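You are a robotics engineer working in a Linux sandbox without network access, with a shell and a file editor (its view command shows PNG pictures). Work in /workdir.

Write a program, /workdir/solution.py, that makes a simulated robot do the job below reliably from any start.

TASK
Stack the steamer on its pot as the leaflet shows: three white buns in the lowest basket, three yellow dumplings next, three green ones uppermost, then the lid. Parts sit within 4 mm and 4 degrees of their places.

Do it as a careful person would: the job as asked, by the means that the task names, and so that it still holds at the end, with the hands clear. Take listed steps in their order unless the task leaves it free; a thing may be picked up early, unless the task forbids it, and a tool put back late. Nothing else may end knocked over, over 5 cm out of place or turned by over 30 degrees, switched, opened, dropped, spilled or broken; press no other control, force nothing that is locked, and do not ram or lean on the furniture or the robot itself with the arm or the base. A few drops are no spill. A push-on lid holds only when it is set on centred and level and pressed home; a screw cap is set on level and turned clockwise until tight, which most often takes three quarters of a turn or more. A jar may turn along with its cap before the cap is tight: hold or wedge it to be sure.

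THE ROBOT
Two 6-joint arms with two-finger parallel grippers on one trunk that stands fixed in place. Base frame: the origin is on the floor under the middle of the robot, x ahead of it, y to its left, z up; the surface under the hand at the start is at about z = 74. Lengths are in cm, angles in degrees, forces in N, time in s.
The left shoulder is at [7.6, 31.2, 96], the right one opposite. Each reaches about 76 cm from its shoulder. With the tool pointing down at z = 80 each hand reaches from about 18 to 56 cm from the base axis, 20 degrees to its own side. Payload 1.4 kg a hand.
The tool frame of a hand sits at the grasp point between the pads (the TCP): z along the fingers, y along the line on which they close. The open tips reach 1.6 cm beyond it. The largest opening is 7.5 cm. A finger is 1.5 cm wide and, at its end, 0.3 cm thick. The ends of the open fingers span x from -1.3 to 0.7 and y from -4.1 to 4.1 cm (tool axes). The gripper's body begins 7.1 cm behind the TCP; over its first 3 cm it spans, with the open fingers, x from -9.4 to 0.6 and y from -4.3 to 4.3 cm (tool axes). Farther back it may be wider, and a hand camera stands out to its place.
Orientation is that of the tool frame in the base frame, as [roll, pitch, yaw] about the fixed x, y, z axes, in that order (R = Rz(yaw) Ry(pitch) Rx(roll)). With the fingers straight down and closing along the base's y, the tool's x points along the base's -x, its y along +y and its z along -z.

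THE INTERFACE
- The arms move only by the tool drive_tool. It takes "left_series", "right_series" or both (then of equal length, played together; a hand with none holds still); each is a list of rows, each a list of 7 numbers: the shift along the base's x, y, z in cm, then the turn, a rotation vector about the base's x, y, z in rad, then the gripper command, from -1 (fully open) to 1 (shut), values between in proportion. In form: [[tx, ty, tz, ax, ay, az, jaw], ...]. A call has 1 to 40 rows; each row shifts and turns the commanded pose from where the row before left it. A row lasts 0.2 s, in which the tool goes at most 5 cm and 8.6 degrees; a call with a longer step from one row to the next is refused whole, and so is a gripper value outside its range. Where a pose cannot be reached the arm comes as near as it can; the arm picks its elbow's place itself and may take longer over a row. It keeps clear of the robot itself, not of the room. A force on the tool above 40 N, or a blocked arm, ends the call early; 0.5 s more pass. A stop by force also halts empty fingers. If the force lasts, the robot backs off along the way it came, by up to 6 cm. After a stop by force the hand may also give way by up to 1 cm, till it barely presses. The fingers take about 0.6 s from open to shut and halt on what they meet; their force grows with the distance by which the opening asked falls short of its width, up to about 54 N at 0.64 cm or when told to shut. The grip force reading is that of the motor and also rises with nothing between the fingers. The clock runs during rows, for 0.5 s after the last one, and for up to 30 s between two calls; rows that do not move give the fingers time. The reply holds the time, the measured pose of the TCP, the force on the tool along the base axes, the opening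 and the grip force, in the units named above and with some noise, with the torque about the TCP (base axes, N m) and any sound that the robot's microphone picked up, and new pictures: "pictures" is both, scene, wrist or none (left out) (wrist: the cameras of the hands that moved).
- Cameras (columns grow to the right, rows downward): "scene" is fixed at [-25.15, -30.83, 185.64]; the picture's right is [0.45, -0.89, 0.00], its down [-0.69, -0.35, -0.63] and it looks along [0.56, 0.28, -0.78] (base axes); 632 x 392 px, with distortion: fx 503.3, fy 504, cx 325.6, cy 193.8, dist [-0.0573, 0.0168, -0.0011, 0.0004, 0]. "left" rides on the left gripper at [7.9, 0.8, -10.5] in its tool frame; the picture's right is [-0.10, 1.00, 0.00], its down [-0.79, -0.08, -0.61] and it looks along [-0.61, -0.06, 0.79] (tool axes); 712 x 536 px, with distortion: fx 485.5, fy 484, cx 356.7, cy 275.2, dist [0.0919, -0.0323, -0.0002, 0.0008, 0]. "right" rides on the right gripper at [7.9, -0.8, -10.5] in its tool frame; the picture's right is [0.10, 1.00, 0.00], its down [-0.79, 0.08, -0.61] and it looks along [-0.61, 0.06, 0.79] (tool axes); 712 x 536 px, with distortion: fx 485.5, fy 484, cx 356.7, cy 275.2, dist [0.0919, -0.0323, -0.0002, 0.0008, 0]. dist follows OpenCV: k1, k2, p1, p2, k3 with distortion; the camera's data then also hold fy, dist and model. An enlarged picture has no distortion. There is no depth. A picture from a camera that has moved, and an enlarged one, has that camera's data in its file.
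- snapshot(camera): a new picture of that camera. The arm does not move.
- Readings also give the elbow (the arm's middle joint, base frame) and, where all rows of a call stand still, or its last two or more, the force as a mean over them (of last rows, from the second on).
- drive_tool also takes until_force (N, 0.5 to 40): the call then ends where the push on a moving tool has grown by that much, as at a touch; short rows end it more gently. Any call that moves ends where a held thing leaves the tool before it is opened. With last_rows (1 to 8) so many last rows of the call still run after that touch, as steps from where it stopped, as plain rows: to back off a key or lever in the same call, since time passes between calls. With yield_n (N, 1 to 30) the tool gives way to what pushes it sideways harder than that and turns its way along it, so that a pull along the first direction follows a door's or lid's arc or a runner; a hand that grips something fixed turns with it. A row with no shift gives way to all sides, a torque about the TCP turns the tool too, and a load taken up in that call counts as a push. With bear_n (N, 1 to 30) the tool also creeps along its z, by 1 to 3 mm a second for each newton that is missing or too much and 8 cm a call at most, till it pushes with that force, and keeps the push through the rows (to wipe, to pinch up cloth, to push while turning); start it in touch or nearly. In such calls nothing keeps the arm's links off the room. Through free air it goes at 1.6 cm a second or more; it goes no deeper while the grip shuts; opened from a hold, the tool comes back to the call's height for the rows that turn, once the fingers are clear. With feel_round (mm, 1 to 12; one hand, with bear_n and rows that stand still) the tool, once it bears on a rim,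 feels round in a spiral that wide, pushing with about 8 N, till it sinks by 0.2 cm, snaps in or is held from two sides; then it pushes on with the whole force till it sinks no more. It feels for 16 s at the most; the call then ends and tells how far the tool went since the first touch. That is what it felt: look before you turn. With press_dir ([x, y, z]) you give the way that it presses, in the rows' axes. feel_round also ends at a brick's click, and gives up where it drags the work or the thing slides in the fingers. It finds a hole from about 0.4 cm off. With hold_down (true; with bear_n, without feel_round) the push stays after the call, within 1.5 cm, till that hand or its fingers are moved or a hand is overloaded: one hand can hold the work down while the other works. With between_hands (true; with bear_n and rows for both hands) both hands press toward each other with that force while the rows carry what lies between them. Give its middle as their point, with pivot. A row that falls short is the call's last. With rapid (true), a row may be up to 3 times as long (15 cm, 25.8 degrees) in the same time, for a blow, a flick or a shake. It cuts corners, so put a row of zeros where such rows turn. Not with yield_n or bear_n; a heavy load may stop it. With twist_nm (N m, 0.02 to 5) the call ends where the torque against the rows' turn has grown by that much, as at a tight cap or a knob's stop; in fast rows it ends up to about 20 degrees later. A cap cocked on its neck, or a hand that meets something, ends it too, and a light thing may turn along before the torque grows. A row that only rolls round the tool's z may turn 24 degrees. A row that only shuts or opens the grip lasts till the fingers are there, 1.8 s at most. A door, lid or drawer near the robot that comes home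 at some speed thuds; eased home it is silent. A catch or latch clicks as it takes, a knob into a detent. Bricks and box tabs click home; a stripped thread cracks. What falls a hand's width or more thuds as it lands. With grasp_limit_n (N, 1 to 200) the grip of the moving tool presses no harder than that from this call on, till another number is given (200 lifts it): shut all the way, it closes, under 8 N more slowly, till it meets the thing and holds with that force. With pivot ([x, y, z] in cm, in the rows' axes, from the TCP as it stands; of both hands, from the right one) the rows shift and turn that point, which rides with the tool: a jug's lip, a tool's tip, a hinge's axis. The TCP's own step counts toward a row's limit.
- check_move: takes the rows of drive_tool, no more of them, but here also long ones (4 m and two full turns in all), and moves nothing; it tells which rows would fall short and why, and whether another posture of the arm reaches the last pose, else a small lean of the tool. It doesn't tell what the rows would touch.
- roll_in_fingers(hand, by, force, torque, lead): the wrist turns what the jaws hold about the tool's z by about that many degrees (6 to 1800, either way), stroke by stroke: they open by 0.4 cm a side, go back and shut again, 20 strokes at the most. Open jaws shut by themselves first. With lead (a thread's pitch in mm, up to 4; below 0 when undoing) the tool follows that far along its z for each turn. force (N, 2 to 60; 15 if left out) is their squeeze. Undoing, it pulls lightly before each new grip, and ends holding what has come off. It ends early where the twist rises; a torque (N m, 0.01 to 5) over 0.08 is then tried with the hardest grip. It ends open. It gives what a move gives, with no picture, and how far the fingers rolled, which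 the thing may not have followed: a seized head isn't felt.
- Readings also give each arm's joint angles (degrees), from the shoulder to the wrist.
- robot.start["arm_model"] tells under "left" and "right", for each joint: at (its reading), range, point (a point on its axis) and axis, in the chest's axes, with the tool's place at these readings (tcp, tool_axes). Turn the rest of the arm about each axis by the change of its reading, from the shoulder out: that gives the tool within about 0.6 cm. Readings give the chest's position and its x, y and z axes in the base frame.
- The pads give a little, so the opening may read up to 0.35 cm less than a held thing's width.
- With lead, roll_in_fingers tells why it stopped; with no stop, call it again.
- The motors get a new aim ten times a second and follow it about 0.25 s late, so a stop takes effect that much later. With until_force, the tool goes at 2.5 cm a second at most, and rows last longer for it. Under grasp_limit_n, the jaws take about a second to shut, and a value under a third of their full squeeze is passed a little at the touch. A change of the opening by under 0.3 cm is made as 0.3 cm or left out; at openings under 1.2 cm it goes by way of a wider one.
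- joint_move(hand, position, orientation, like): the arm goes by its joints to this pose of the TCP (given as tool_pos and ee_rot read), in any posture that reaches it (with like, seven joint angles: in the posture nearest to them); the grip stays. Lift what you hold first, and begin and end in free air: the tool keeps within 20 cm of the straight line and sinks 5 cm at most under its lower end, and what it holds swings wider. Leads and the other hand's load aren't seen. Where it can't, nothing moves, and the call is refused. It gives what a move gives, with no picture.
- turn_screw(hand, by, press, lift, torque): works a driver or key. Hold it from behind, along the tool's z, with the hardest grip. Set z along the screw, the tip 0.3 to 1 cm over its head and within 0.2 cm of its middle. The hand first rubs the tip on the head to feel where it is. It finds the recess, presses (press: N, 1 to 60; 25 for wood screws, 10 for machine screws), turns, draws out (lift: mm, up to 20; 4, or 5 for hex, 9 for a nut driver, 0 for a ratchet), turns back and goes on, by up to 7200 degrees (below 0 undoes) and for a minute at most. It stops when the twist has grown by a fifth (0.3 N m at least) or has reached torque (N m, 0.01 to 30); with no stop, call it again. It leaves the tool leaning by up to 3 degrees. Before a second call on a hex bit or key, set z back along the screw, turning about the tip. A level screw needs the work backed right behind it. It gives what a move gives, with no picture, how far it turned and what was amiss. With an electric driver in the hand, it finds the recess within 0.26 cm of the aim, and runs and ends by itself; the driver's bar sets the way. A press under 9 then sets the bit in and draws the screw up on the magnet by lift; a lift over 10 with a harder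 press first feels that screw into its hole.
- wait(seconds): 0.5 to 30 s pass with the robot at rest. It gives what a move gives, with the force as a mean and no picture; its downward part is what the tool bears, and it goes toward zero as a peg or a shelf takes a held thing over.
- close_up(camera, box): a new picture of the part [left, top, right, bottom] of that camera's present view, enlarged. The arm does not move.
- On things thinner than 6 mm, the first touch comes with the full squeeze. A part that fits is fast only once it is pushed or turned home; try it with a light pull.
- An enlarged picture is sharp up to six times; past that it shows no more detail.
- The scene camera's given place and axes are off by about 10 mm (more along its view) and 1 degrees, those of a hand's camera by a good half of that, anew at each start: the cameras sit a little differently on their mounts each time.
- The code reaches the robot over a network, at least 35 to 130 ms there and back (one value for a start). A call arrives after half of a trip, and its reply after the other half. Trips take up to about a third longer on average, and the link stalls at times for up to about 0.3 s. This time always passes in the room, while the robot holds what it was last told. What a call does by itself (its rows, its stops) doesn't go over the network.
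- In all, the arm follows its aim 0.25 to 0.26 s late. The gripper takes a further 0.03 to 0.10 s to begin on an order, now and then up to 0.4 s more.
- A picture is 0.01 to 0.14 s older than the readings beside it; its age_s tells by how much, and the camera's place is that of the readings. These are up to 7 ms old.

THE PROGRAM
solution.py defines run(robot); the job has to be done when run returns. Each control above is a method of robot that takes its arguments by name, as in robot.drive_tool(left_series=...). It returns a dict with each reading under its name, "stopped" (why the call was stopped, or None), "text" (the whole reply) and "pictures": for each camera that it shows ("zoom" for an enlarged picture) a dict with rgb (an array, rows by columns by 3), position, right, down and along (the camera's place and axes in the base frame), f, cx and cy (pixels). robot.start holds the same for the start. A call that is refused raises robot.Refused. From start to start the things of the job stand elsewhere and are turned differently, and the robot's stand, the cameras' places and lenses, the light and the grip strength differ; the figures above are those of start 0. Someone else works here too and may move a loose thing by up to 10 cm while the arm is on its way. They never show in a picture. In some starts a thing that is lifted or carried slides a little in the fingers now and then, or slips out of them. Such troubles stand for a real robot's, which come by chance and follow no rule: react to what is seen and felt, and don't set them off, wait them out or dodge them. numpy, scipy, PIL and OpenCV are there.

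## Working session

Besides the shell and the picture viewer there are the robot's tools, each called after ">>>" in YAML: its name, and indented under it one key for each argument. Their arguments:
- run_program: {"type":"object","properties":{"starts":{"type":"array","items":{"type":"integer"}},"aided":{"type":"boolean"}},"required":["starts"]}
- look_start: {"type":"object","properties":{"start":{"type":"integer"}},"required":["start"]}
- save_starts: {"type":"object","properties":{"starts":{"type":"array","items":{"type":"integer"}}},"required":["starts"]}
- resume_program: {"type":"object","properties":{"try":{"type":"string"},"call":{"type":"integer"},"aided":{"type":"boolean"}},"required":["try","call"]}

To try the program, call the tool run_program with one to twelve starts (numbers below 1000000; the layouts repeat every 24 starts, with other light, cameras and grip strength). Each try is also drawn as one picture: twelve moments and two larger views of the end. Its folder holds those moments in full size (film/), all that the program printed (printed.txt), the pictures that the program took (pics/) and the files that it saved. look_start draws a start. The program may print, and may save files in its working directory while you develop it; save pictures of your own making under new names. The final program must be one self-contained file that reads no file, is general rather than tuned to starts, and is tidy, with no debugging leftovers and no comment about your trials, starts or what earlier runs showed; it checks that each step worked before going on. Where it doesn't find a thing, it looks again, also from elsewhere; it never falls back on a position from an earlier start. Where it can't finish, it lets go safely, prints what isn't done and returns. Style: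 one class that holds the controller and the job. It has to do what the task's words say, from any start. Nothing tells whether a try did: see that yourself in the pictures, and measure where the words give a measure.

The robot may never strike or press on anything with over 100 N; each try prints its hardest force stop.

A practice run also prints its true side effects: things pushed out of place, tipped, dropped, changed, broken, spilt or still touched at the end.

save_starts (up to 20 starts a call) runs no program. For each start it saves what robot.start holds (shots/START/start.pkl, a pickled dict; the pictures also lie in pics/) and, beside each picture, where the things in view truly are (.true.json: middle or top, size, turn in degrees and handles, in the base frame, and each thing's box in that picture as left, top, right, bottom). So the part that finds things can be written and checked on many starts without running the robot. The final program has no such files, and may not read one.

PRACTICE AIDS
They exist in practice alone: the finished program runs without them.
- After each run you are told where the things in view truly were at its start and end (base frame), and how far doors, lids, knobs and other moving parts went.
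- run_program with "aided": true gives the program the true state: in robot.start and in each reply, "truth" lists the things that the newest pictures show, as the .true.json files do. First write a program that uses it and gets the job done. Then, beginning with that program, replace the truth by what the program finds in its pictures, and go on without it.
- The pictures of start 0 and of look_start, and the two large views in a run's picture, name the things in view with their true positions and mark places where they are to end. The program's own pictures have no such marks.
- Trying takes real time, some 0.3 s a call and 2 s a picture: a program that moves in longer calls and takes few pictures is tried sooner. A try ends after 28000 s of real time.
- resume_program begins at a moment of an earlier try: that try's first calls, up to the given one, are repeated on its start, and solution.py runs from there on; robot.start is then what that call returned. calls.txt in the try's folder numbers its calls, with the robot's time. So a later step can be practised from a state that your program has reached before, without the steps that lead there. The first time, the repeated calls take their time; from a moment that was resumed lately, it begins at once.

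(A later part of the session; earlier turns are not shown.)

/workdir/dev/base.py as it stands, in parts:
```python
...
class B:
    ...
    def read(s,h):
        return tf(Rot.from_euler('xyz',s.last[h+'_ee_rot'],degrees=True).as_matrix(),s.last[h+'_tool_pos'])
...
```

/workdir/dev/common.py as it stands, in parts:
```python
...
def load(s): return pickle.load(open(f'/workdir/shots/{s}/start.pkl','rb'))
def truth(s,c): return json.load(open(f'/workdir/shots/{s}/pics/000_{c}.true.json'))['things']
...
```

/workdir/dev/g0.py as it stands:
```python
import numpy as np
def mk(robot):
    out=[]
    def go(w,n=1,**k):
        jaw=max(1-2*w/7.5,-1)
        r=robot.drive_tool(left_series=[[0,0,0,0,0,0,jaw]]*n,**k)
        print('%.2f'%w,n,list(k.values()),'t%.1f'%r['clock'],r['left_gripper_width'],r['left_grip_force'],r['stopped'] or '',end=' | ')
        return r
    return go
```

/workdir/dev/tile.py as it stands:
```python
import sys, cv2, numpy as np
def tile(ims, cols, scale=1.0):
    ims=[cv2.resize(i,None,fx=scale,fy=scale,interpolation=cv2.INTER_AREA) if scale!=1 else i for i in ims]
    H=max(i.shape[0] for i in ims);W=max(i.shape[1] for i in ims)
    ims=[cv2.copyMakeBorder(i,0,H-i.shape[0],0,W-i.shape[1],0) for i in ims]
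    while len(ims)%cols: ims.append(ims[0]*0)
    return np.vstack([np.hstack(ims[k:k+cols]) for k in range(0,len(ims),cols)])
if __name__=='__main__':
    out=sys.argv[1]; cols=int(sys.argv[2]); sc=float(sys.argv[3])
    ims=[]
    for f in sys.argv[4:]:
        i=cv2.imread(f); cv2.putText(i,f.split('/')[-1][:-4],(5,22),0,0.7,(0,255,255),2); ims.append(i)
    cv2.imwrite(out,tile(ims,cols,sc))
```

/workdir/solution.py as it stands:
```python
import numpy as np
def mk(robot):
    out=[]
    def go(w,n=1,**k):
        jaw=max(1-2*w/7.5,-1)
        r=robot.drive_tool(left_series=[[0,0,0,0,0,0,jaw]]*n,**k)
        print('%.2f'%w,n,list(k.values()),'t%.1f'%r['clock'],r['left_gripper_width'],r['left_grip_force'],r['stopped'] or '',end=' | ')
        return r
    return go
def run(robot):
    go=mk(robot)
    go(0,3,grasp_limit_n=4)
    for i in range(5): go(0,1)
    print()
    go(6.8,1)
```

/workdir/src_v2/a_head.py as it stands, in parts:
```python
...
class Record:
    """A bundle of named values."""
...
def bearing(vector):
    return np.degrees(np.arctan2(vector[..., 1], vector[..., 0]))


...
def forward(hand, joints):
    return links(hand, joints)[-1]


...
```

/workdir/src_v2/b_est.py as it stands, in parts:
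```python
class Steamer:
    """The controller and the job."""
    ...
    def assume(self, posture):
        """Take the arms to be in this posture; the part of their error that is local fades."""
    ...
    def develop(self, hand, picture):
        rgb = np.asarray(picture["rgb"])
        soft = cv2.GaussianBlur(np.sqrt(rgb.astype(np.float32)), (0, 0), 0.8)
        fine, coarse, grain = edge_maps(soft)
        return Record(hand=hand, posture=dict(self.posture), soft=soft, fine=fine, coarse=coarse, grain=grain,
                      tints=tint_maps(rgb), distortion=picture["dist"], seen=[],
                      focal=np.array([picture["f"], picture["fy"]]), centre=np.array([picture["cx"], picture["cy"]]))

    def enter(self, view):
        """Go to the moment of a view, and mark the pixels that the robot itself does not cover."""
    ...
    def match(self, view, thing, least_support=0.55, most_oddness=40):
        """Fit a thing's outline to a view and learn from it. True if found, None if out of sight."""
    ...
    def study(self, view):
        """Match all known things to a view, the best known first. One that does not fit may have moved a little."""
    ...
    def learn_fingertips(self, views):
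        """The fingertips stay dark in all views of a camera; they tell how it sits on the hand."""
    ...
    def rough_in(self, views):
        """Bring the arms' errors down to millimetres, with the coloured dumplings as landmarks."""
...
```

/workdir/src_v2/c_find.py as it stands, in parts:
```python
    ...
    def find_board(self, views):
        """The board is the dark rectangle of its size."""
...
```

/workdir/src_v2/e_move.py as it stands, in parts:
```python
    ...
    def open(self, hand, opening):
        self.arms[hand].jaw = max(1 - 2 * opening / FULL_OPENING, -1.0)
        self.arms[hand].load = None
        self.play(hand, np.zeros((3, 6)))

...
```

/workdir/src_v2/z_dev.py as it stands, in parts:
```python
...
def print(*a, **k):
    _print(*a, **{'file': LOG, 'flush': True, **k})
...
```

>>> resume_program:
  try: "013_start0"
  call: 205

```text
start 0: the program ran to its end; ended at 351 s after 7 calls; force stops 0; side effects: st bun0 broken; picture: runs/015_start0/film.png
truly, at the start (base frame, cm): steamer pot middle [63.3, 3.9, 77.0], turned -135.0 degrees; steamer basket middle [71.9, 37.6, 76.9], turned -135.0 degrees; pork bun middle [60.1, 21.7, 76.9], turned -96.0 degrees; pork bun middle [41.0, 12.0, 76.9], turned 104.0 degrees; pork bun middle [54.2, 16.0, 76.9], turned -16.0 degrees; steamer basket middle [80.5, 16.2, 76.9], turned -124.0 degrees; shumai dumpling middle [35.1, 6.3, 76.8], turned -176.0 degrees; shumai dumpling middle [58.8, 29.0, 76.8], turned -136.0 degrees; shumai dumpling middle [48.2, 10.3, 76.8], turned 64.0 degrees; steamer basket middle [46.4, -15.9, 76.9], turned -70.0 degrees; cabbage dumpling middle [52.8, 23.3, 76.8], turned -56.0 degrees; cabbage dumpling middle [42.3, 4.7, 76.8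], turned 144.0 degrees; cabbage dumpling middle [46.9, 17.6, 76.8], turned 24.0 degrees; steamer lid middle [27.6, -7.6, 76.9], turned -133.0 degrees; dumpling board middle [49.1, 15.4, 74.6], turned -136.0 degrees
truly, at the end (base frame, cm): steamer pot middle [63.3, 3.8, 77.0], turned -135.0 degrees; steamer basket middle [63.4, 3.9, 82.1], turned -135.0 degrees; pork bun middle [60.3, 21.7, 76.9], turned -87.0 degrees; pork bun middle [41.0, 12.0, 76.9], turned 104.0 degrees; pork bun middle [54.2, 16.0, 76.9], turned -16.0 degrees; steamer basket middle [80.5, 16.2, 76.9], turned -124.0 degrees; shumai dumpling middle [35.1, 6.3, 76.8], turned -176.0 degrees; shumai dumpling middle [58.8, 29.0, 76.8], turned -136.0 degrees; shumai dumpling middle [48.2, 10.3, 76.8], turned 64.0 degrees; steamer basket middle [46.4, -15.9, 76.9], turned -70.0 degrees; cabbage dumpling middle [52.8, 23.3, 76.8], turned -56.0 degrees; cabbage dumpling middle [42.3, 4.7, 76.8], turned 144.0 degrees; cabbage dumpling middle [46.9, 17.6, 76.8], turned 24.0 degrees; steamer lid middle [27.6, -7.6, 76.9], turned -133.0 degrees; dumpling board middle [49.1, 15.4, 74.6], turned -136.0 degrees; steamer leaflet middle [76.0, -20.6, 87.3], turned -129.0 degrees
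0.00 3 [4] t344.1 4.03 2.7  | 0.00 1 [] t345.9 3.43 10.0  | 0.00 1 [] t347.2 2.99 14.7  | 0.00 1 [] t348.6 2.95 7.2  | 0.00 1 [] t349.4 2.95 7.6  | 0.00 1 [] t350.2 2.95 6.8  | 
6.80 1 [] t351.3 6.84 0.1  |
```

```bash
cd /workdir && cat dev/g0.py - > solution.py <<'E'
def run(robot):
    go=mk(robot)
    for w in (4.9,4.55,4.2,3.85):
        go(w,1,grasp_limit_n=4); go(w,2); print()
    go(6.8,1); print()
    for w in (4.0,3.9,3.8,3.7,3.6):
        go(w,1,grasp_limit_n=4); go(w,2); go(w,4); go(5.2,1); print()
    for w in (4.0,3.9,3.8):
        go(w,1,grasp_limit_n=200); go(w,2); go(w,4); go(5.2,1); print()
E
```

```text
(no output)
```

>>> resume_program:
  try: "013_start0"
  call: 205

```text
start 0: the program ran to its end; ended at 391 s after 41 calls; force stops 0; side effects: st bun0 broken; picture: runs/016_start0/film.png
truly, at the start (base frame, cm): steamer pot middle [63.3, 3.9, 77.0], turned -135.0 degrees; steamer basket middle [71.9, 37.6, 76.9], turned -135.0 degrees; pork bun middle [60.1, 21.7, 76.9], turned -96.0 degrees; pork bun middle [41.0, 12.0, 76.9], turned 104.0 degrees; pork bun middle [54.2, 16.0, 76.9], turned -16.0 degrees; steamer basket middle [80.5, 16.2, 76.9], turned -124.0 degrees; shumai dumpling middle [35.1, 6.3, 76.8], turned -176.0 degrees; shumai dumpling middle [58.8, 29.0, 76.8], turned -136.0 degrees; shumai dumpling middle [48.2, 10.3, 76.8], turned 64.0 degrees; steamer basket middle [46.4, -15.9, 76.9], turned -70.0 degrees; cabbage dumpling middle [52.8, 23.3, 76.8], turned -56.0 degrees; cabbage dumpling middle [42.3, 4.7, 76.8], turned 144.0 degrees; cabbage dumpling middle [46.9, 17.6, 76.8], turned 24.0 degrees; steamer lid middle [27.6, -7.6, 76.9], turned -133.0 degrees; dumpling board middle [49.1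, 15.4, 74.6], turned -136.0 degrees
truly, at the end (base frame, cm): steamer pot middle [63.3, 3.8, 77.0], turned -135.0 degrees; steamer basket middle [63.4, 3.9, 82.1], turned -135.0 degrees; pork bun middle [60.2, 21.8, 76.9], turned -97.0 degrees; pork bun middle [41.0, 12.0, 76.9], turned 104.0 degrees; pork bun middle [54.2, 16.0, 76.9], turned -16.0 degrees; steamer basket middle [80.5, 16.2, 76.9], turned -124.0 degrees; shumai dumpling middle [35.1, 6.3, 76.8], turned -176.0 degrees; shumai dumpling middle [58.8, 29.0, 76.8], turned -136.0 degrees; shumai dumpling middle [48.2, 10.3, 76.8], turned 64.0 degrees; steamer basket middle [46.4, -15.9, 76.9], turned -70.0 degrees; cabbage dumpling middle [52.8, 23.3, 76.8], turned -56.0 degrees; cabbage dumpling middle [42.3, 4.7, 76.8], turned 144.0 degrees; cabbage dumpling middle [46.9, 17.6, 76.8], turned 24.0 degrees; steamer lid middle [27.6, -7.6, 76.9], turned -133.0 degrees; dumpling board middle [49.1, 15.4, 74.6], turned -136.0 degrees; steamer leaflet middle [76.0, -20.6, 87.3], turned -129.0 degrees
4.90 1 [4] t343.1 4.95 0.1  | 4.90 2 [] t344.1 4.95 0.0  | 
4.55 1 [4] t345.4 4.55 0.2  | 4.55 2 [] t346.5 4.55 0.1  | 
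4.20 1 [4] t348.0 4.18 1.4 stopped in row 1 (left hand): the held thing left the tool; the commanded pose is now the measured one | 4.20 2 [] t349.0 4.18 1.3  | 
3.85 1 [4] t350.8 3.52 6.2 stopped in row 1 (left hand): the held thing left the tool; the commanded pose is now the measured one | 3.85 2 [] t351.8 3.87 1.4  | 
6.80 1 [] t352.9 6.75 0.1  | 
4.00 1 [4] t355.3 3.98 0.6  | 4.00 2 [] t356.4 3.96 0.3  | 4.00 4 [] t357.8 3.96 0.6  | 5.20 1 [] t358.8 5.17 0.0  | 
3.90 1 [4] t360.2 3.89 0.9  | 3.90 2 [] t360.8 3.87 0.6 stopped in row 1 (left hand): the held thing left the tool; the commanded pose is now the measured one | 3.90 4 [] t362.3 3.87 0.5  | 5.20 1 [] t363.3 5.17 0.1  | 
3.80 1 [4] t364.7 3.76 11.0  | 3.80 2 [] t365.2 3.54 3.0 stopped in row 1 (left hand): the held thing left the tool; the commanded pose is now the measured one | 3.80 4 [] t367.1 3.83 0.9  | 5.20 1 [] t368.1 5.24 0.0  | 
3.70 1 [4] t369.8 3.72 2.3  | 3.70 2 [] t370.4 3.7 1.1 stopped in row 1 (left hand): the held thing left the tool; the commanded pose is now the measured one | 3.70 4 [] t371.8 3.7 1.4  | 5.20 1 [] t372.8 5.19 0.1  | 
3.60 1 [4] t374.4 3.67 12.8  | 3.60 2 [] t374.9 3.54 0.1 stopped in row 1 (left hand): the held thing left the tool; the commanded pose is now the measured one | 3.60 4 [] t376.5 3.56 1.4  | 5.20 1 [] t377.5 5.17 0.0  | 
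4.00 1 [200] t378.5 3.96 0.1  | 4.00 2 [] t379.6 3.96 0.1  | 4.00 4 [] t381.0 3.96 0.1  | 5.20 1 [] t382.0 5.17 0.1  | 
3.90 1 [200] t383.0 3.87 0.1  | 3.90 2 [] t384.1 3.87 0.0  | 3.90 4 [] t385.5 3.87 0.0  | 5.20 1 [] t386.7 5.17 0.0  | 
3.80 1 [200] t387.7 3.78 0.5  | 3.80 2 [] t388.8 3.78 0.6  | 3.80 4 [] t390.2 3.78 0.2  | 5.20 1 [] t391.2 5.17 0.0  |
```

```bash
cd /workdir && cat dev/g0.py - > solution.py <<'E'
def run(robot):
    go=mk(robot)
    go(5.2,1,grasp_limit_n=200); print()
    for w in (4.4,4.2,4.0,3.9,3.8,3.7,3.6,3.5,3.4,3.3,3.2,4.0):
        go(w,2); go(w,3); go(5.0,1); go(4.2,2); go(5.0,1); print()
E
```

```text
(no output)
```

>>> resume_program:
  try: "013_start0"
  call: 205

```text
start 0: the program ran to its end; ended at 410 s after 61 calls; force stops 0; side effects: st bun0 broken; picture: runs/017_start0/film.png
truly, at the start (base frame, cm): steamer pot middle [63.3, 3.9, 77.0], turned -135.0 degrees; steamer basket middle [71.9, 37.6, 76.9], turned -135.0 degrees; pork bun middle [60.1, 21.7, 76.9], turned -96.0 degrees; pork bun middle [41.0, 12.0, 76.9], turned 104.0 degrees; pork bun middle [54.2, 16.0, 76.9], turned -16.0 degrees; steamer basket middle [80.5, 16.2, 76.9], turned -124.0 degrees; shumai dumpling middle [35.1, 6.3, 76.8], turned -176.0 degrees; shumai dumpling middle [58.8, 29.0, 76.8], turned -136.0 degrees; shumai dumpling middle [48.2, 10.3, 76.8], turned 64.0 degrees; steamer basket middle [46.4, -15.9, 76.9], turned -70.0 degrees; cabbage dumpling middle [52.8, 23.3, 76.8], turned -56.0 degrees; cabbage dumpling middle [42.3, 4.7, 76.8], turned 144.0 degrees; cabbage dumpling middle [46.9, 17.6, 76.8], turned 24.0 degrees; steamer lid middle [27.6, -7.6, 76.9], turned -133.0 degrees; dumpling board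 middle [49.1, 15.4, 74.6], turned -136.0 degrees
truly, at the end (base frame, cm): steamer pot middle [63.3, 3.8, 77.0], turned -135.0 degrees; steamer basket middle [63.4, 3.9, 82.1], turned -135.0 degrees; pork bun middle [60.2, 21.8, 76.9], turned -95.0 degrees; pork bun middle [41.0, 12.0, 76.9], turned 104.0 degrees; pork bun middle [54.2, 16.0, 76.9], turned -16.0 degrees; steamer basket middle [80.5, 16.2, 76.9], turned -124.0 degrees; shumai dumpling middle [35.1, 6.3, 76.8], turned -176.0 degrees; shumai dumpling middle [58.8, 29.0, 76.8], turned -136.0 degrees; shumai dumpling middle [48.2, 10.3, 76.8], turned 64.0 degrees; steamer basket middle [46.4, -15.9, 76.9], turned -70.0 degrees; cabbage dumpling middle [52.8, 23.3, 76.8], turned -56.0 degrees; cabbage dumpling middle [42.3, 4.7, 76.8], turned 144.0 degrees; cabbage dumpling middle [46.9, 17.6, 76.8], turned 24.0 degrees; steamer lid middle [27.6, -7.6, 76.9], turned -133.0 degrees; dumpling board middle [49.1, 15.4, 74.6], turned -136.0 degrees; steamer leaflet middle [76.0, -20.6, 87.3], turned -129.0 degrees
 row 1 (left hand): the held thing left the tool; the commanded pose is now the measured one | 5.00 1 [] t352.8 5.02 0.1  | 
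4.00 2 [] t353.8 3.89 1.9 stopped in row 2 (left hand): the held thing left the tool; the commanded pose is now the measured one | 4.00 3 [] t355.0 3.89 1.5  | 5.00 1 [] t356.0 4.99 0.1  | 4.20 2 [] t357.1 4.2 0.7  | 5.00 1 [] t357.9 5.02 0.0  | 
3.90 2 [] t359.0 3.76 3.2 stopped in row 2 (left hand): the held thing left the tool; the commanded pose is now the measured one | 3.90 3 [] t360.2 3.76 2.6  | 5.00 1 [] t361.3 4.95 0.1  | 4.20 2 [] t362.3 4.18 0.7 stopped in row 2 (left hand): the held thing left the tool; the commanded pose is now the measured one | 5.00 1 [] t363.1 4.97 0.0  | 
3.80 2 [] t364.6 3.83 2.7 stopped in row 2 (left hand): the held thing left the tool; the commanded pose is now the measured one | 3.80 3 [] t365.8 3.83 2.3  | 5.00 1 [] t366.8 5.02 0.0  | 4.20 2 [] t368.8 4.31 0.6  | 5.00 1 [] t370.1 5.04 0.1  | 
3.70 2 [] t371.2 3.72 0.4 stopped in row 2 (left hand): the held thing left the tool; the commanded pose is now the measured one | 3.70 3 [] t372.4 3.74 0.8  | 5.00 1 [] t373.5 5.04 0.1  | 4.20 2 [] t374.5 4.22 0.1  | 5.00 1 [] t375.3 5.04 0.1  | 
3.60 2 [] t376.4 3.5 2.4 stopped in row 2 (left hand): the held thing left the tool; the commanded pose is now the measured one | 3.60 3 [] t377.6 3.5 1.9  | 5.00 1 [] t378.7 4.99 0.1  | 4.20 2 [] t379.9 4.18 0.0  | 5.00 1 [] t380.9 4.99 0.0  | 
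3.50 2 [] t382.2 3.52 1.9  | 3.50 3 [] t383.6 3.52 2.0  | 5.00 1 [] t384.6 5.04 0.1  | 4.20 2 [] t385.8 4.22 0.0  | 5.00 1 [] t386.9 5.04 0.0  | 
3.40 2 [] t388.1 3.32 3.9 stopped in row 2 (left hand): the held thing left the tool; the commanded pose is now the measured one | 3.40 3 [] t389.3 3.32 4.4  | 5.00 1 [] t390.4 5.04 0.1  | 4.20 2 [] t391.6 4.22 0.1  | 5.00 1 [] t393.0 5.04 0.1  | 
3.30 2 [] t394.1 3.21 6.0 stopped in row 2 (left hand): the held thing left the tool; the commanded pose is now the measured one | 3.30 3 [] t395.3 3.21 5.2  | 5.00 1 [] t396.3 5.02 0.1  | 4.20 2 [] t397.6 4.22 0.1  | 5.00 1 [] t398.6 5.02 0.1  | 
3.20 2 [] t400.0 3.19 0.1 stopped in row 2 (left hand): the held thing left the tool; the commanded pose is now the measured one | 3.20 3 [] t401.2 3.21 1.5  | 5.00 1 [] t402.2 5.02 0.0  | 4.20 2 [] t403.4 4.22 0.0  | 5.00 1 [] t404.4 5.02 0.0  | 
4.00 2 [] t405.7 4.03 0.0  | 4.00 3 [] t406.9 4.03 0.1  | 5.00 1 [] t407.9 5.02 0.0  | 4.20 2 [] t409.2 4.22 0.1  | 5.00 1 [] t410.0 5.02 0.1  |
```

```bash
cd /workdir && cat dev/g0.py - > solution.py <<'E'
def run(robot):
    go=mk(robot)
    def mv(d):
        r=robot.drive_tool(left_series=[[*(np.array(d)/2).tolist(),0,0,0,-0.8]]*2); print('POS',r['left_tool_pos'],[t['centre'] for t in r['truth'] if 'bun' in t['name'] and t['centre'][1]>19])
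    def cyc(f):
        go(0,1,grasp_limit_n=f)
        for i in range(4): go(0,1)
        go(6.75,1); print()
    cyc(1)
    cyc(2)
    mv([0.25,-0.18,-0.35])
    cyc(2); cyc(3); cyc(4)
E
```

```text
(no output)
```

>>> resume_program:
  try: "013_start0"
  call: 205
  aided: true

```text
start 0: the program ran to its end; ended at 376 s after 31 calls; force stops 0; side effects: none; picture: runs/018_start0/film.png
truly, at the start (base frame, cm): steamer pot middle [63.3, 3.9, 77.0], turned -135.0 degrees; steamer basket middle [71.9, 37.6, 76.9], turned -135.0 degrees; pork bun middle [60.1, 21.7, 76.9], turned -96.0 degrees; pork bun middle [41.0, 12.0, 76.9], turned 104.0 degrees; pork bun middle [54.2, 16.0, 76.9], turned -16.0 degrees; steamer basket middle [80.5, 16.2, 76.9], turned -124.0 degrees; shumai dumpling middle [35.1, 6.3, 76.8], turned -176.0 degrees; shumai dumpling middle [58.8, 29.0, 76.8], turned -136.0 degrees; shumai dumpling middle [48.2, 10.3, 76.8], turned 64.0 degrees; steamer basket middle [46.4, -15.9, 76.9], turned -70.0 degrees; cabbage dumpling middle [52.8, 23.3, 76.8], turned -56.0 degrees; cabbage dumpling middle [42.3, 4.7, 76.8], turned 144.0 degrees; cabbage dumpling middle [46.9, 17.6, 76.8], turned 24.0 degrees; steamer lid middle [27.6, -7.6, 76.9], turned -133.0 degrees; dumpling board middle [49.1, 15.4, 74.6], turned -136.0 degrees
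truly, at the end (base frame, cm): steamer pot middle [63.3, 3.8, 77.0], turned -135.0 degrees; steamer basket middle [63.4, 3.9, 82.1], turned -135.0 degrees; pork bun middle [60.2, 21.5, 76.9], turned -96.0 degrees; pork bun middle [41.0, 12.0, 76.9], turned 104.0 degrees; pork bun middle [54.2, 16.0, 76.9], turned -16.0 degrees; steamer basket middle [80.5, 16.2, 76.9], turned -124.0 degrees; shumai dumpling middle [35.1, 6.3, 76.8], turned -176.0 degrees; shumai dumpling middle [58.8, 29.0, 76.8], turned -136.0 degrees; shumai dumpling middle [48.2, 10.3, 76.8], turned 64.0 degrees; steamer basket middle [46.4, -15.9, 76.9], turned -70.0 degrees; cabbage dumpling middle [52.8, 23.3, 76.8], turned -56.0 degrees; cabbage dumpling middle [42.3, 4.7, 76.8], turned 144.0 degrees; cabbage dumpling middle [46.9, 17.6, 76.8], turned 24.0 degrees; steamer lid middle [27.6, -7.6, 76.9], turned -133.0 degrees; dumpling board middle [49.1, 15.4, 74.6], turned -136.0 degrees; steamer leaflet middle [76.0, -20.6, 87.3], turned -129.0 degrees
0.00 1 [1] t343.7 4.38 1.1  | 0.00 1 [] t344.5 4.36 0.9  | 0.00 1 [] t345.4 4.36 0.8  | 0.00 1 [] t346.2 4.36 0.9  | 0.00 1 [] t347.0 4.36 0.6  | 6.75 1 [] t348.0 6.75 0.2  | 
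0.00 1 [2] t350.4 4.09 6.3  | 0.00 1 [] t351.2 4.03 2.1  | 0.00 1 [] t352.1 4.03 3.0  | 0.00 1 [] t352.9 4.03 2.4  | 0.00 1 [] t353.8 4.03 1.4  | 6.75 1 [] t354.8 6.73 0.1  | 
POS [59.35, 21.74, 78.06] [[60.1, 21.7, 76.9]]
0.00 1 [2] t358.1 4.29 2.1  | 0.00 1 [] t359.4 3.83 3.6  | 0.00 1 [] t360.2 3.83 4.5  | 0.00 1 [] t361.1 3.83 4.2  | 0.00 1 [] t361.9 3.83 4.7  | 6.75 1 [] t362.9 6.71 0.1  | 
0.00 1 [3] t365.3 4.07 6.0  | 0.00 1 [] t366.2 3.98 2.5  | 0.00 1 [] t367.0 3.98 2.8  | 0.00 1 [] t367.8 3.98 2.7  | 0.00 1 [] t368.7 3.98 3.2  | 6.75 1 [] t369.7 6.8 0.0  | 
0.00 1 [4] t372.1 4.0 4.2  | 0.00 1 [] t372.9 3.96 3.2  | 0.00 1 [] t373.7 3.96 3.5  | 0.00 1 [] t374.6 3.96 3.3  | 0.00 1 [] t375.4 3.96 3.0  | 6.75 1 [] t376.4 6.78 0.1  |
```

```bash
cd /workdir && cat dev/g0.py - > solution.py <<'E'
def run(robot):
    go=mk(robot)
    def cyc(f,w=5.1):
        go(w,1,grasp_limit_n=f)
        for i in range(3): go(0,1)
        print()
    for f in (2,2,2,2,2.5,2.5,2.5,3,3,3,3,1): cyc(f)
E
```

```text
(no output)
```

>>> resume_program:
  try: "013_start0"
  call: 205

```text
start 0: the program ran to its end; ended at 390 s after 48 calls; force stops 0; side effects: st bun0 is still touched; picture: runs/019_start0/film.png
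truly, at the start (base frame, cm): steamer pot middle [63.3, 3.9, 77.0], turned -135.0 degrees; steamer basket middle [71.9, 37.6, 76.9], turned -135.0 degrees; pork bun middle [60.1, 21.7, 76.9], turned -96.0 degrees; pork bun middle [41.0, 12.0, 76.9], turned 104.0 degrees; pork bun middle [54.2, 16.0, 76.9], turned -16.0 degrees; steamer basket middle [80.5, 16.2, 76.9], turned -124.0 degrees; shumai dumpling middle [35.1, 6.3, 76.8], turned -176.0 degrees; shumai dumpling middle [58.8, 29.0, 76.8], turned -136.0 degrees; shumai dumpling middle [48.2, 10.3, 76.8], turned 64.0 degrees; steamer basket middle [46.4, -15.9, 76.9], turned -70.0 degrees; cabbage dumpling middle [52.8, 23.3, 76.8], turned -56.0 degrees; cabbage dumpling middle [42.3, 4.7, 76.8], turned 144.0 degrees; cabbage dumpling middle [46.9, 17.6, 76.8], turned 24.0 degrees; steamer lid middle [27.6, -7.6, 76.9], turned -133.0 degrees; dumpling board middle [49.1, 15.4, 74.6], turned -136.0 degrees
truly, at the end (base frame, cm): steamer pot middle [63.3, 3.8, 77.0], turned -135.0 degrees; steamer basket middle [63.4, 3.9, 82.1], turned -135.0 degrees; pork bun middle [60.1, 21.6, 76.9], turned -96.0 degrees; pork bun middle [41.0, 12.0, 76.9], turned 104.0 degrees; pork bun middle [54.2, 16.0, 76.9], turned -16.0 degrees; steamer basket middle [80.5, 16.2, 76.9], turned -124.0 degrees; shumai dumpling middle [35.1, 6.3, 76.8], turned -176.0 degrees; shumai dumpling middle [58.8, 29.0, 76.8], turned -136.0 degrees; shumai dumpling middle [48.2, 10.3, 76.8], turned 64.0 degrees; steamer basket middle [46.4, -15.9, 76.9], turned -70.0 degrees; cabbage dumpling middle [52.8, 23.3, 76.8], turned -56.0 degrees; cabbage dumpling middle [42.3, 4.7, 76.8], turned 144.0 degrees; cabbage dumpling middle [46.9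, 17.6, 76.8], turned 24.0 degrees; steamer lid middle [27.6, -7.6, 76.9], turned -133.0 degrees; dumpling board middle [49.1, 15.4, 74.6], turned -136.0 degrees; steamer leaflet middle [76.0, -20.6, 87.3], turned -129.0 degrees
5.10 1 [2] t343.1 4.95 0.1  | 0.00 1 [] t344.8 3.94 3.0  | 0.00 1 [] t345.6 3.96 3.0  | 0.00 1 [] t346.5 3.96 2.7  | 
5.10 1 [2] t347.5 5.15 0.1  | 0.00 1 [] t348.7 4.18 4.8  | 0.00 1 [] t349.6 4.09 2.1  | 0.00 1 [] t350.4 4.09 1.9  | 
5.10 1 [2] t351.4 5.1 0.0  | 0.00 1 [] t352.7 4.16 6.8  | 0.00 1 [] t353.5 4.07 2.6  | 0.00 1 [] t354.3 4.07 2.5  | 
5.10 1 [2] t355.4 5.06 0.1  | 0.00 1 [] t356.6 4.16 3.4  | 0.00 1 [] t357.4 4.11 2.1  | 0.00 1 [] t358.3 4.11 1.6  | 
5.10 1 [2.5] t359.3 5.1 0.1  | 0.00 1 [] t360.5 4.09 4.0  | 0.00 1 [] t361.3 4.07 1.3  | 0.00 1 [] t362.2 4.07 1.9  | 
5.10 1 [2.5] t363.2 5.06 0.1  | 0.00 1 [] t364.4 4.11 6.1  | 0.00 1 [] t365.2 4.03 2.6  | 0.00 1 [] t366.1 4.03 2.4  | 
5.10 1 [2.5] t367.1 5.13 0.0  | 0.00 1 [] t368.3 4.11 3.7  | 0.00 1 [] t369.1 4.07 2.1  | 0.00 1 [] t369.9 4.07 2.2  | 
5.10 1 [3] t370.9 5.08 0.1  | 0.00 1 [] t372.2 4.09 4.5  | 0.00 1 [] t373.0 4.05 2.8  | 0.00 1 [] t373.8 4.05 2.4  | 
5.10 1 [3] t374.9 5.15 0.0  | 0.00 1 [] t376.5 4.14 4.0  | 0.00 1 [] t377.3 4.09 2.2  | 0.00 1 [] t378.1 4.09 2.1  | 
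5.10 1 [3] t379.2 5.1 0.2  | 0.00 1 [] t380.4 4.09 3.5  | 0.00 1 [] t381.2 4.07 2.7  | 0.00 1 [] t382.0 4.07 2.5  | 
5.10 1 [3] t383.1 5.06 0.0  | 0.00 1 [] t384.3 4.14 8.0  | 0.00 1 [] t385.1 4.03 2.7  | 0.00 1 [] t385.9 4.03 2.3  | 
5.10 1 [1] t387.0 5.13 0.1  | 0.00 1 [] t388.2 4.42 0.7  | 0.00 1 [] t389.5 3.96 2.7  | 0.00 1 [] t390.3 3.96 2.7  |
```

```bash
cd /workdir && cat runs/019_start0/printed.txt
```

```text
5.10 1 [2] t343.1 4.95 0.1  | 0.00 1 [] t344.8 3.94 3.0  | 0.00 1 [] t345.6 3.96 3.0  | 0.00 1 [] t346.5 3.96 2.7  | 
5.10 1 [2] t347.5 5.15 0.1  | 0.00 1 [] t348.7 4.18 4.8  | 0.00 1 [] t349.6 4.09 2.1  | 0.00 1 [] t350.4 4.09 1.9  | 
5.10 1 [2] t351.4 5.1 0.0  | 0.00 1 [] t352.7 4.16 6.8  | 0.00 1 [] t353.5 4.07 2.6  | 0.00 1 [] t354.3 4.07 2.5  | 
5.10 1 [2] t355.4 5.06 0.1  | 0.00 1 [] t356.6 4.16 3.4  | 0.00 1 [] t357.4 4.11 2.1  | 0.00 1 [] t358.3 4.11 1.6  | 
5.10 1 [2.5] t359.3 5.1 0.1  | 0.00 1 [] t360.5 4.09 4.0  | 0.00 1 [] t361.3 4.07 1.3  | 0.00 1 [] t362.2 4.07 1.9  | 
5.10 1 [2.5] t363.2 5.06 0.1  | 0.00 1 [] t364.4 4.11 6.1  | 0.00 1 [] t365.2 4.03 2.6  | 0.00 1 [] t366.1 4.03 2.4  | 
5.10 1 [2.5] t367.1 5.13 0.0  | 0.00 1 [] t368.3 4.11 3.7  | 0.00 1 [] t369.1 4.07 2.1  | 0.00 1 [] t369.9 4.07 2.2  | 
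5.10 1 [3] t370.9 5.08 0.1  | 0.00 1 [] t372.2 4.09 4.5  | 0.00 1 [] t373.0 4.05 2.8  | 0.00 1 [] t373.8 4.05 2.4  | 
5.10 1 [3] t374.9 5.15 0.0  | 0.00 1 [] t376.5 4.14 4.0  | 0.00 1 [] t377.3 4.09 2.2  | 0.00 1 [] t378.1 4.09 2.1  | 
5.10 1 [3] t379.2 5.1 0.2  | 0.00 1 [] t380.4 4.09 3.5  | 0.00 1 [] t381.2 4.07 2.7  | 0.00 1 [] t382.0 4.07 2.5  | 
5.10 1 [3] t383.1 5.06 0.0  | 0.00 1 [] t384.3 4.14 8.0  | 0.00 1 [] t385.1 4.03 2.7  | 0.00 1 [] t385.9 4.03 2.3  | 
5.10 1 [1] t387.0 5.13 0.1  | 0.00 1 [] t388.2 4.42 0.7  | 0.00 1 [] t389.5 3.96 2.7  | 0.00 1 [] t390.3 3.96 2.7  | 
```

```bash
cd /workdir && ls runs/013_start8/pics | sed -n 7,14p; ls runs/013_start8/pics | wc -l; cat runs/013_start8/pics/$(ls runs/013_start8/pics | sed -n 7p); grep -c snapshot runs/013_start8/calls.txt; grep discover runs/013_start8/dev.log | head -24; du -sh runs; df -h /workdir | tail -1; cat dev/common.py
```

```text
006_left.json
006_left.png
010_left.json
010_left.png
014_left.json
014_left.png
017_left.json
017_left.png
186
{"position": [36.37, 26.23, 106.65], "right": [0.6423, 0.7661, 0.0225], "down": [0.4839, -0.4281, 0.7632], "along": [0.5944, -0.4793, -0.6457], "f": 485.5, "cx": 356.7, "cy": 275.2, "fy": 484.0, "dist": [0.0919, -0.0323, -0.0002, 0.0008, 0], "model": "radial", "age_s": 0.089}90
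discover basket [79.  18.4 74. ] 0.86 9 0
discover basket [ 48.55 -13.1   74.  ] 0.83 7 0
discover basket [74.45 39.4  74.  ] 0.78 3 0
discover lid [27.55 -8.2  74.  ] 0.73 3 0
discover pot [62.9  3.7 74. ] 0.78 10 0
discover green [48.55 20.15 74.  ] 0.62 7 0
discover green [44.35  6.5  74.  ] 0.61 7 0
discover green [54.5 26.1 74. ] 0.59 6 0
discover shumai [36.65  7.55 74.  ] 0.77 6 0
discover shumai [49.95 12.1  74.  ] 0.76 7 0
discover shumai [60.1  31.35 74.  ] 0.74 4 0
discover bun [55.55 18.05 74.  ] 0.78 7 0
discover bun [42.6 13.5 74. ] 0.76 6 0
discover bun [61.5  24.35 74.  ] 0.76 6 0
discover basket [73.4  40.45 74.  ] 0.78 2 0
discover basket [83.9 18.4 74. ] 0.77 2 0
discover bun [61.5 24.  74. ] 0.77 2 0
discover bun [61.5 24.  74. ] 0.76 2 0
discover bun [61.5 24.  74. ] 0.77 2 0
discover shumai [59.75 31.35 74.  ] 0.79 2 0
discover bun [61.5 24.  74. ] 0.78 2 0
1.4G	runs
/dev/vda        252G  2.9G   79G   4% /
import pickle, json, numpy as np, cv2
from scipy.spatial.transform import Rotation as Rot
from scipy.optimize import least_squares
np.set_printoptions(precision=2,suppress=True,linewidth=170)
def load(s): return pickle.load(open(f'/workdir/shots/{s}/start.pkl','rb'))
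def truth(s,c): return json.load(open(f'/workdir/shots/{s}/pics/000_{c}.true.json'))['things']
def rv(v): return Rot.from_rotvec(v).as_matrix()
def camT(p):
    R=np.array([p['right'],p['down'],p['along']],float).T
    U,_,V=np.linalg.svd(R); T=np.eye(4); T[:3,:3]=U@V; T[:3,3]=p['position']; return T
def proj(p,T,X):
    Y=(np.atleast_2d(X)-T[:3,3])@T[:3,:3]
    x=Y[:,0]/Y[:,2]; y=Y[:,1]/Y[:,2]
    if 'dist' in p:
        k1,k2,p1,p2,k3=p['dist']; r=np.minimum(x*x+y*y,1.5); g=1+k1*r+k2*r*r
        x,y=x*g+2*p1*x*y+p2*(r+2*x*x), y*g+p1*(r+2*y*y)+2*p2*x*y
    return np.c_[p['f']*x+p['cx'],p.get('fy',p['f'])*y+p['cy']]
def tf(R=np.eye(3),p=(0,0,0)):
    T=np.eye(4);T[:3,:3]=R;T[:3,3]=p;return T
def readT(st,h): return tf(Rot.from_euler('xyz',st[h+'_ee_rot'],degrees=True).as_matrix(),st[h+'_tool_pos'])
def readq(st,h):
    q=np.array(st[h+'_joint angles'])[[0,1,3,4,5,6]]; q[4]-=90
    if h=='left': q*=[-1,1,1,1,-1,-1]
    return q
def fk(h,q):
    q=np.radians(q)
    T=tf(rv([0,0,q[0]]),[6,30 if h=='left' else -30,96])@tf(rv([0,q[1],0]),[2,0,0])@tf(rv([0,q[2],0]),[0,0,26.4])@tf(rv([0,q[3],0]),[-6,0,24.5])@tf(rv([q[4],0,0]),[0,0,7.41])@tf(rv([0,0,q[5]]))@tf(p=[4.4,0,16.62])
    return T
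def dT(A,B): return np.r_[A[:3,3]-B[:3,3],np.degrees(Rot.from_matrix(A[:3,:3]@B[:3,:3].T).as_rotvec())]
```

```bash
cd /workdir/dev && cat > replay.py <<'E'
exec(open('/workdir/dev/off.py').read())
import json, re, os, common
def snapshots(run):
    """list of (n, hand, picture loader, posture, loads) rebuilt from a 013-type run"""
    d=f'/workdir/runs/{run}/'
    moves=pickle.load(open(d+'moves.pkl','rb'))
    snaps=[int(l.split()[0]) for l in open(d+'calls.txt') if 'snapshot' in l]
    files=[f for f in sorted(glob.glob(d+'pics/*.png'),key=lambda f:int(os.path.basename(f).split('_')[0])) if '/000_' not in f]
    ev=[(m['n'],0,'move',m) for m in moves]+[(n,1,'snap',f) for n,f in zip(snaps,files)]
    n=0; hand=None
    for l in open(d+'dev.log'):
        m=re.match(r'\s+(look|settleH?) (\d+)',l)
        if m: n=max(n,int(m.group(2)))
        m=re.match(r'plan \w+ \[.*?\] (\w+) \S+ (\S+)',l)
        if m: hand=m.group(1); ev.append((n,2,'open',(hand,float(m.group(2)))))
        m=re.match(r'closed \w+ (\S+)',l)
        if m: ev.append((n,2,'closed',(hand,float(m.group(1)))))
    q0={h:[m for m in moves if m['hand']==h][0]['q0'] for h in HANDS}
    po={h:Record(joints=q0[h],slack=np.zeros(6),opening=7.5) for h in HANDS}; load={h:None for h in HANDS}
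    start={'pictures':{h:json.load(open(d+f'pics/000_{h}.json')) for h in HANDS}}
    for h in HANDS:
        P=forward(h,q0[h]); start[h+'_tool_pos']=P[:3,3]; start[h+'_ee_rot']=Rotation.from_matrix(P[:3,:3]).as_euler('xyz',degrees=True)
        q=q0[h]*((-1,1,1,1,-1,-1) if h=='left' else 1)+(0,0,0,0,90,0); start[h+'_joint angles']=np.insert(q,2,0)
    out=[]
    for n,_,k,x in sorted(ev,key=lambda e:e[:2]):
        if k=='move':
            h=x['hand']; sl=po[h].slack; op=po[h].opening
            for c in np.diff([po[h].joints,*x['path'][:-1],x['q']],axis=0): sl=np.clip(sl-c/BACKLASH,-1,1)
            if load[h] and not x['load']: op+=0.9
            load[h]=x['load']; po[h]=Record(joints=x['q'],slack=sl,opening=op)
        elif k in('open','closed'): po[x[0]]=Record(joints=po[x[0]].joints,slack=po[x[0]].slack,opening=x[1])
        else: out.append(Record(n=n,hand='left' if 'left' in x else 'right',file=x,posture=dict(po),load=dict(load)))
    return start,out
def view(S,s):
    p=json.load(open(s.file[:-4]+'.json')); p['rgb']=cv2.imread(s.file)[...,::-1].copy()
    S.assume(s.posture); v=S.develop(s.hand,p); v.rgb=p['rgb']; v.n=s.n; return v
def truth0(run):
    s=int(run.split('start')[1])%24; T={}
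    for c in ('scene','left','right'):
        for t in common.truth(s,c): T[t['name'],tuple(t['centre'])]=t
    return list(T.values())
E
cat > t15.py <<'E'
exec(open('replay.py').read())
for run in sys.argv[1:]:
    start,sn=snapshots(run); S=Steamer(Record(start=start))
    V=[S.study(view(S,s)) for s in sn[:12]]
    for h in HANDS: S.learn_fingertips([v for v in V if v.hand==h])
    S.rough_in(V); S.covariance*=3
    for h in HANDS: S.learn_fingertips([v for v in V if v.hand==h])
    for v in V: S.enter(v)
    S.find_board(V); print(run,S.board[:3,3],bearing(S.board[:3,0]),[(t['centre'],t['yaw']) for t in truth0(run) if 'board' in t['name']])
    ims=[]
    for v in V[::2]:
        im=v.rgb[...,::-1].copy(); m=v.tints['dark']&~v.tints['yellow']; im[m]=im[m]*.5+(0,0,127); ims.append(im)
    cv2.imwrite('/tmp/a.png',tile(ims,3,.6))
E
python t15.py 013_start0 013_start10 013_start8
```

```text
013_start0 [ 24.  -31.   75.2] 89.99999999999999 [([49.1, 15.4, 74.6], -136.0)]
013_start10 [ 27.  -32.   75.2] 89.99999999999999 [([50.1, 15.9, 74.6], -136.0)]
013_start8 [51.  13.  75.2] 40.5 [([50.6, 17.1, 74.6], -135.0)]
```

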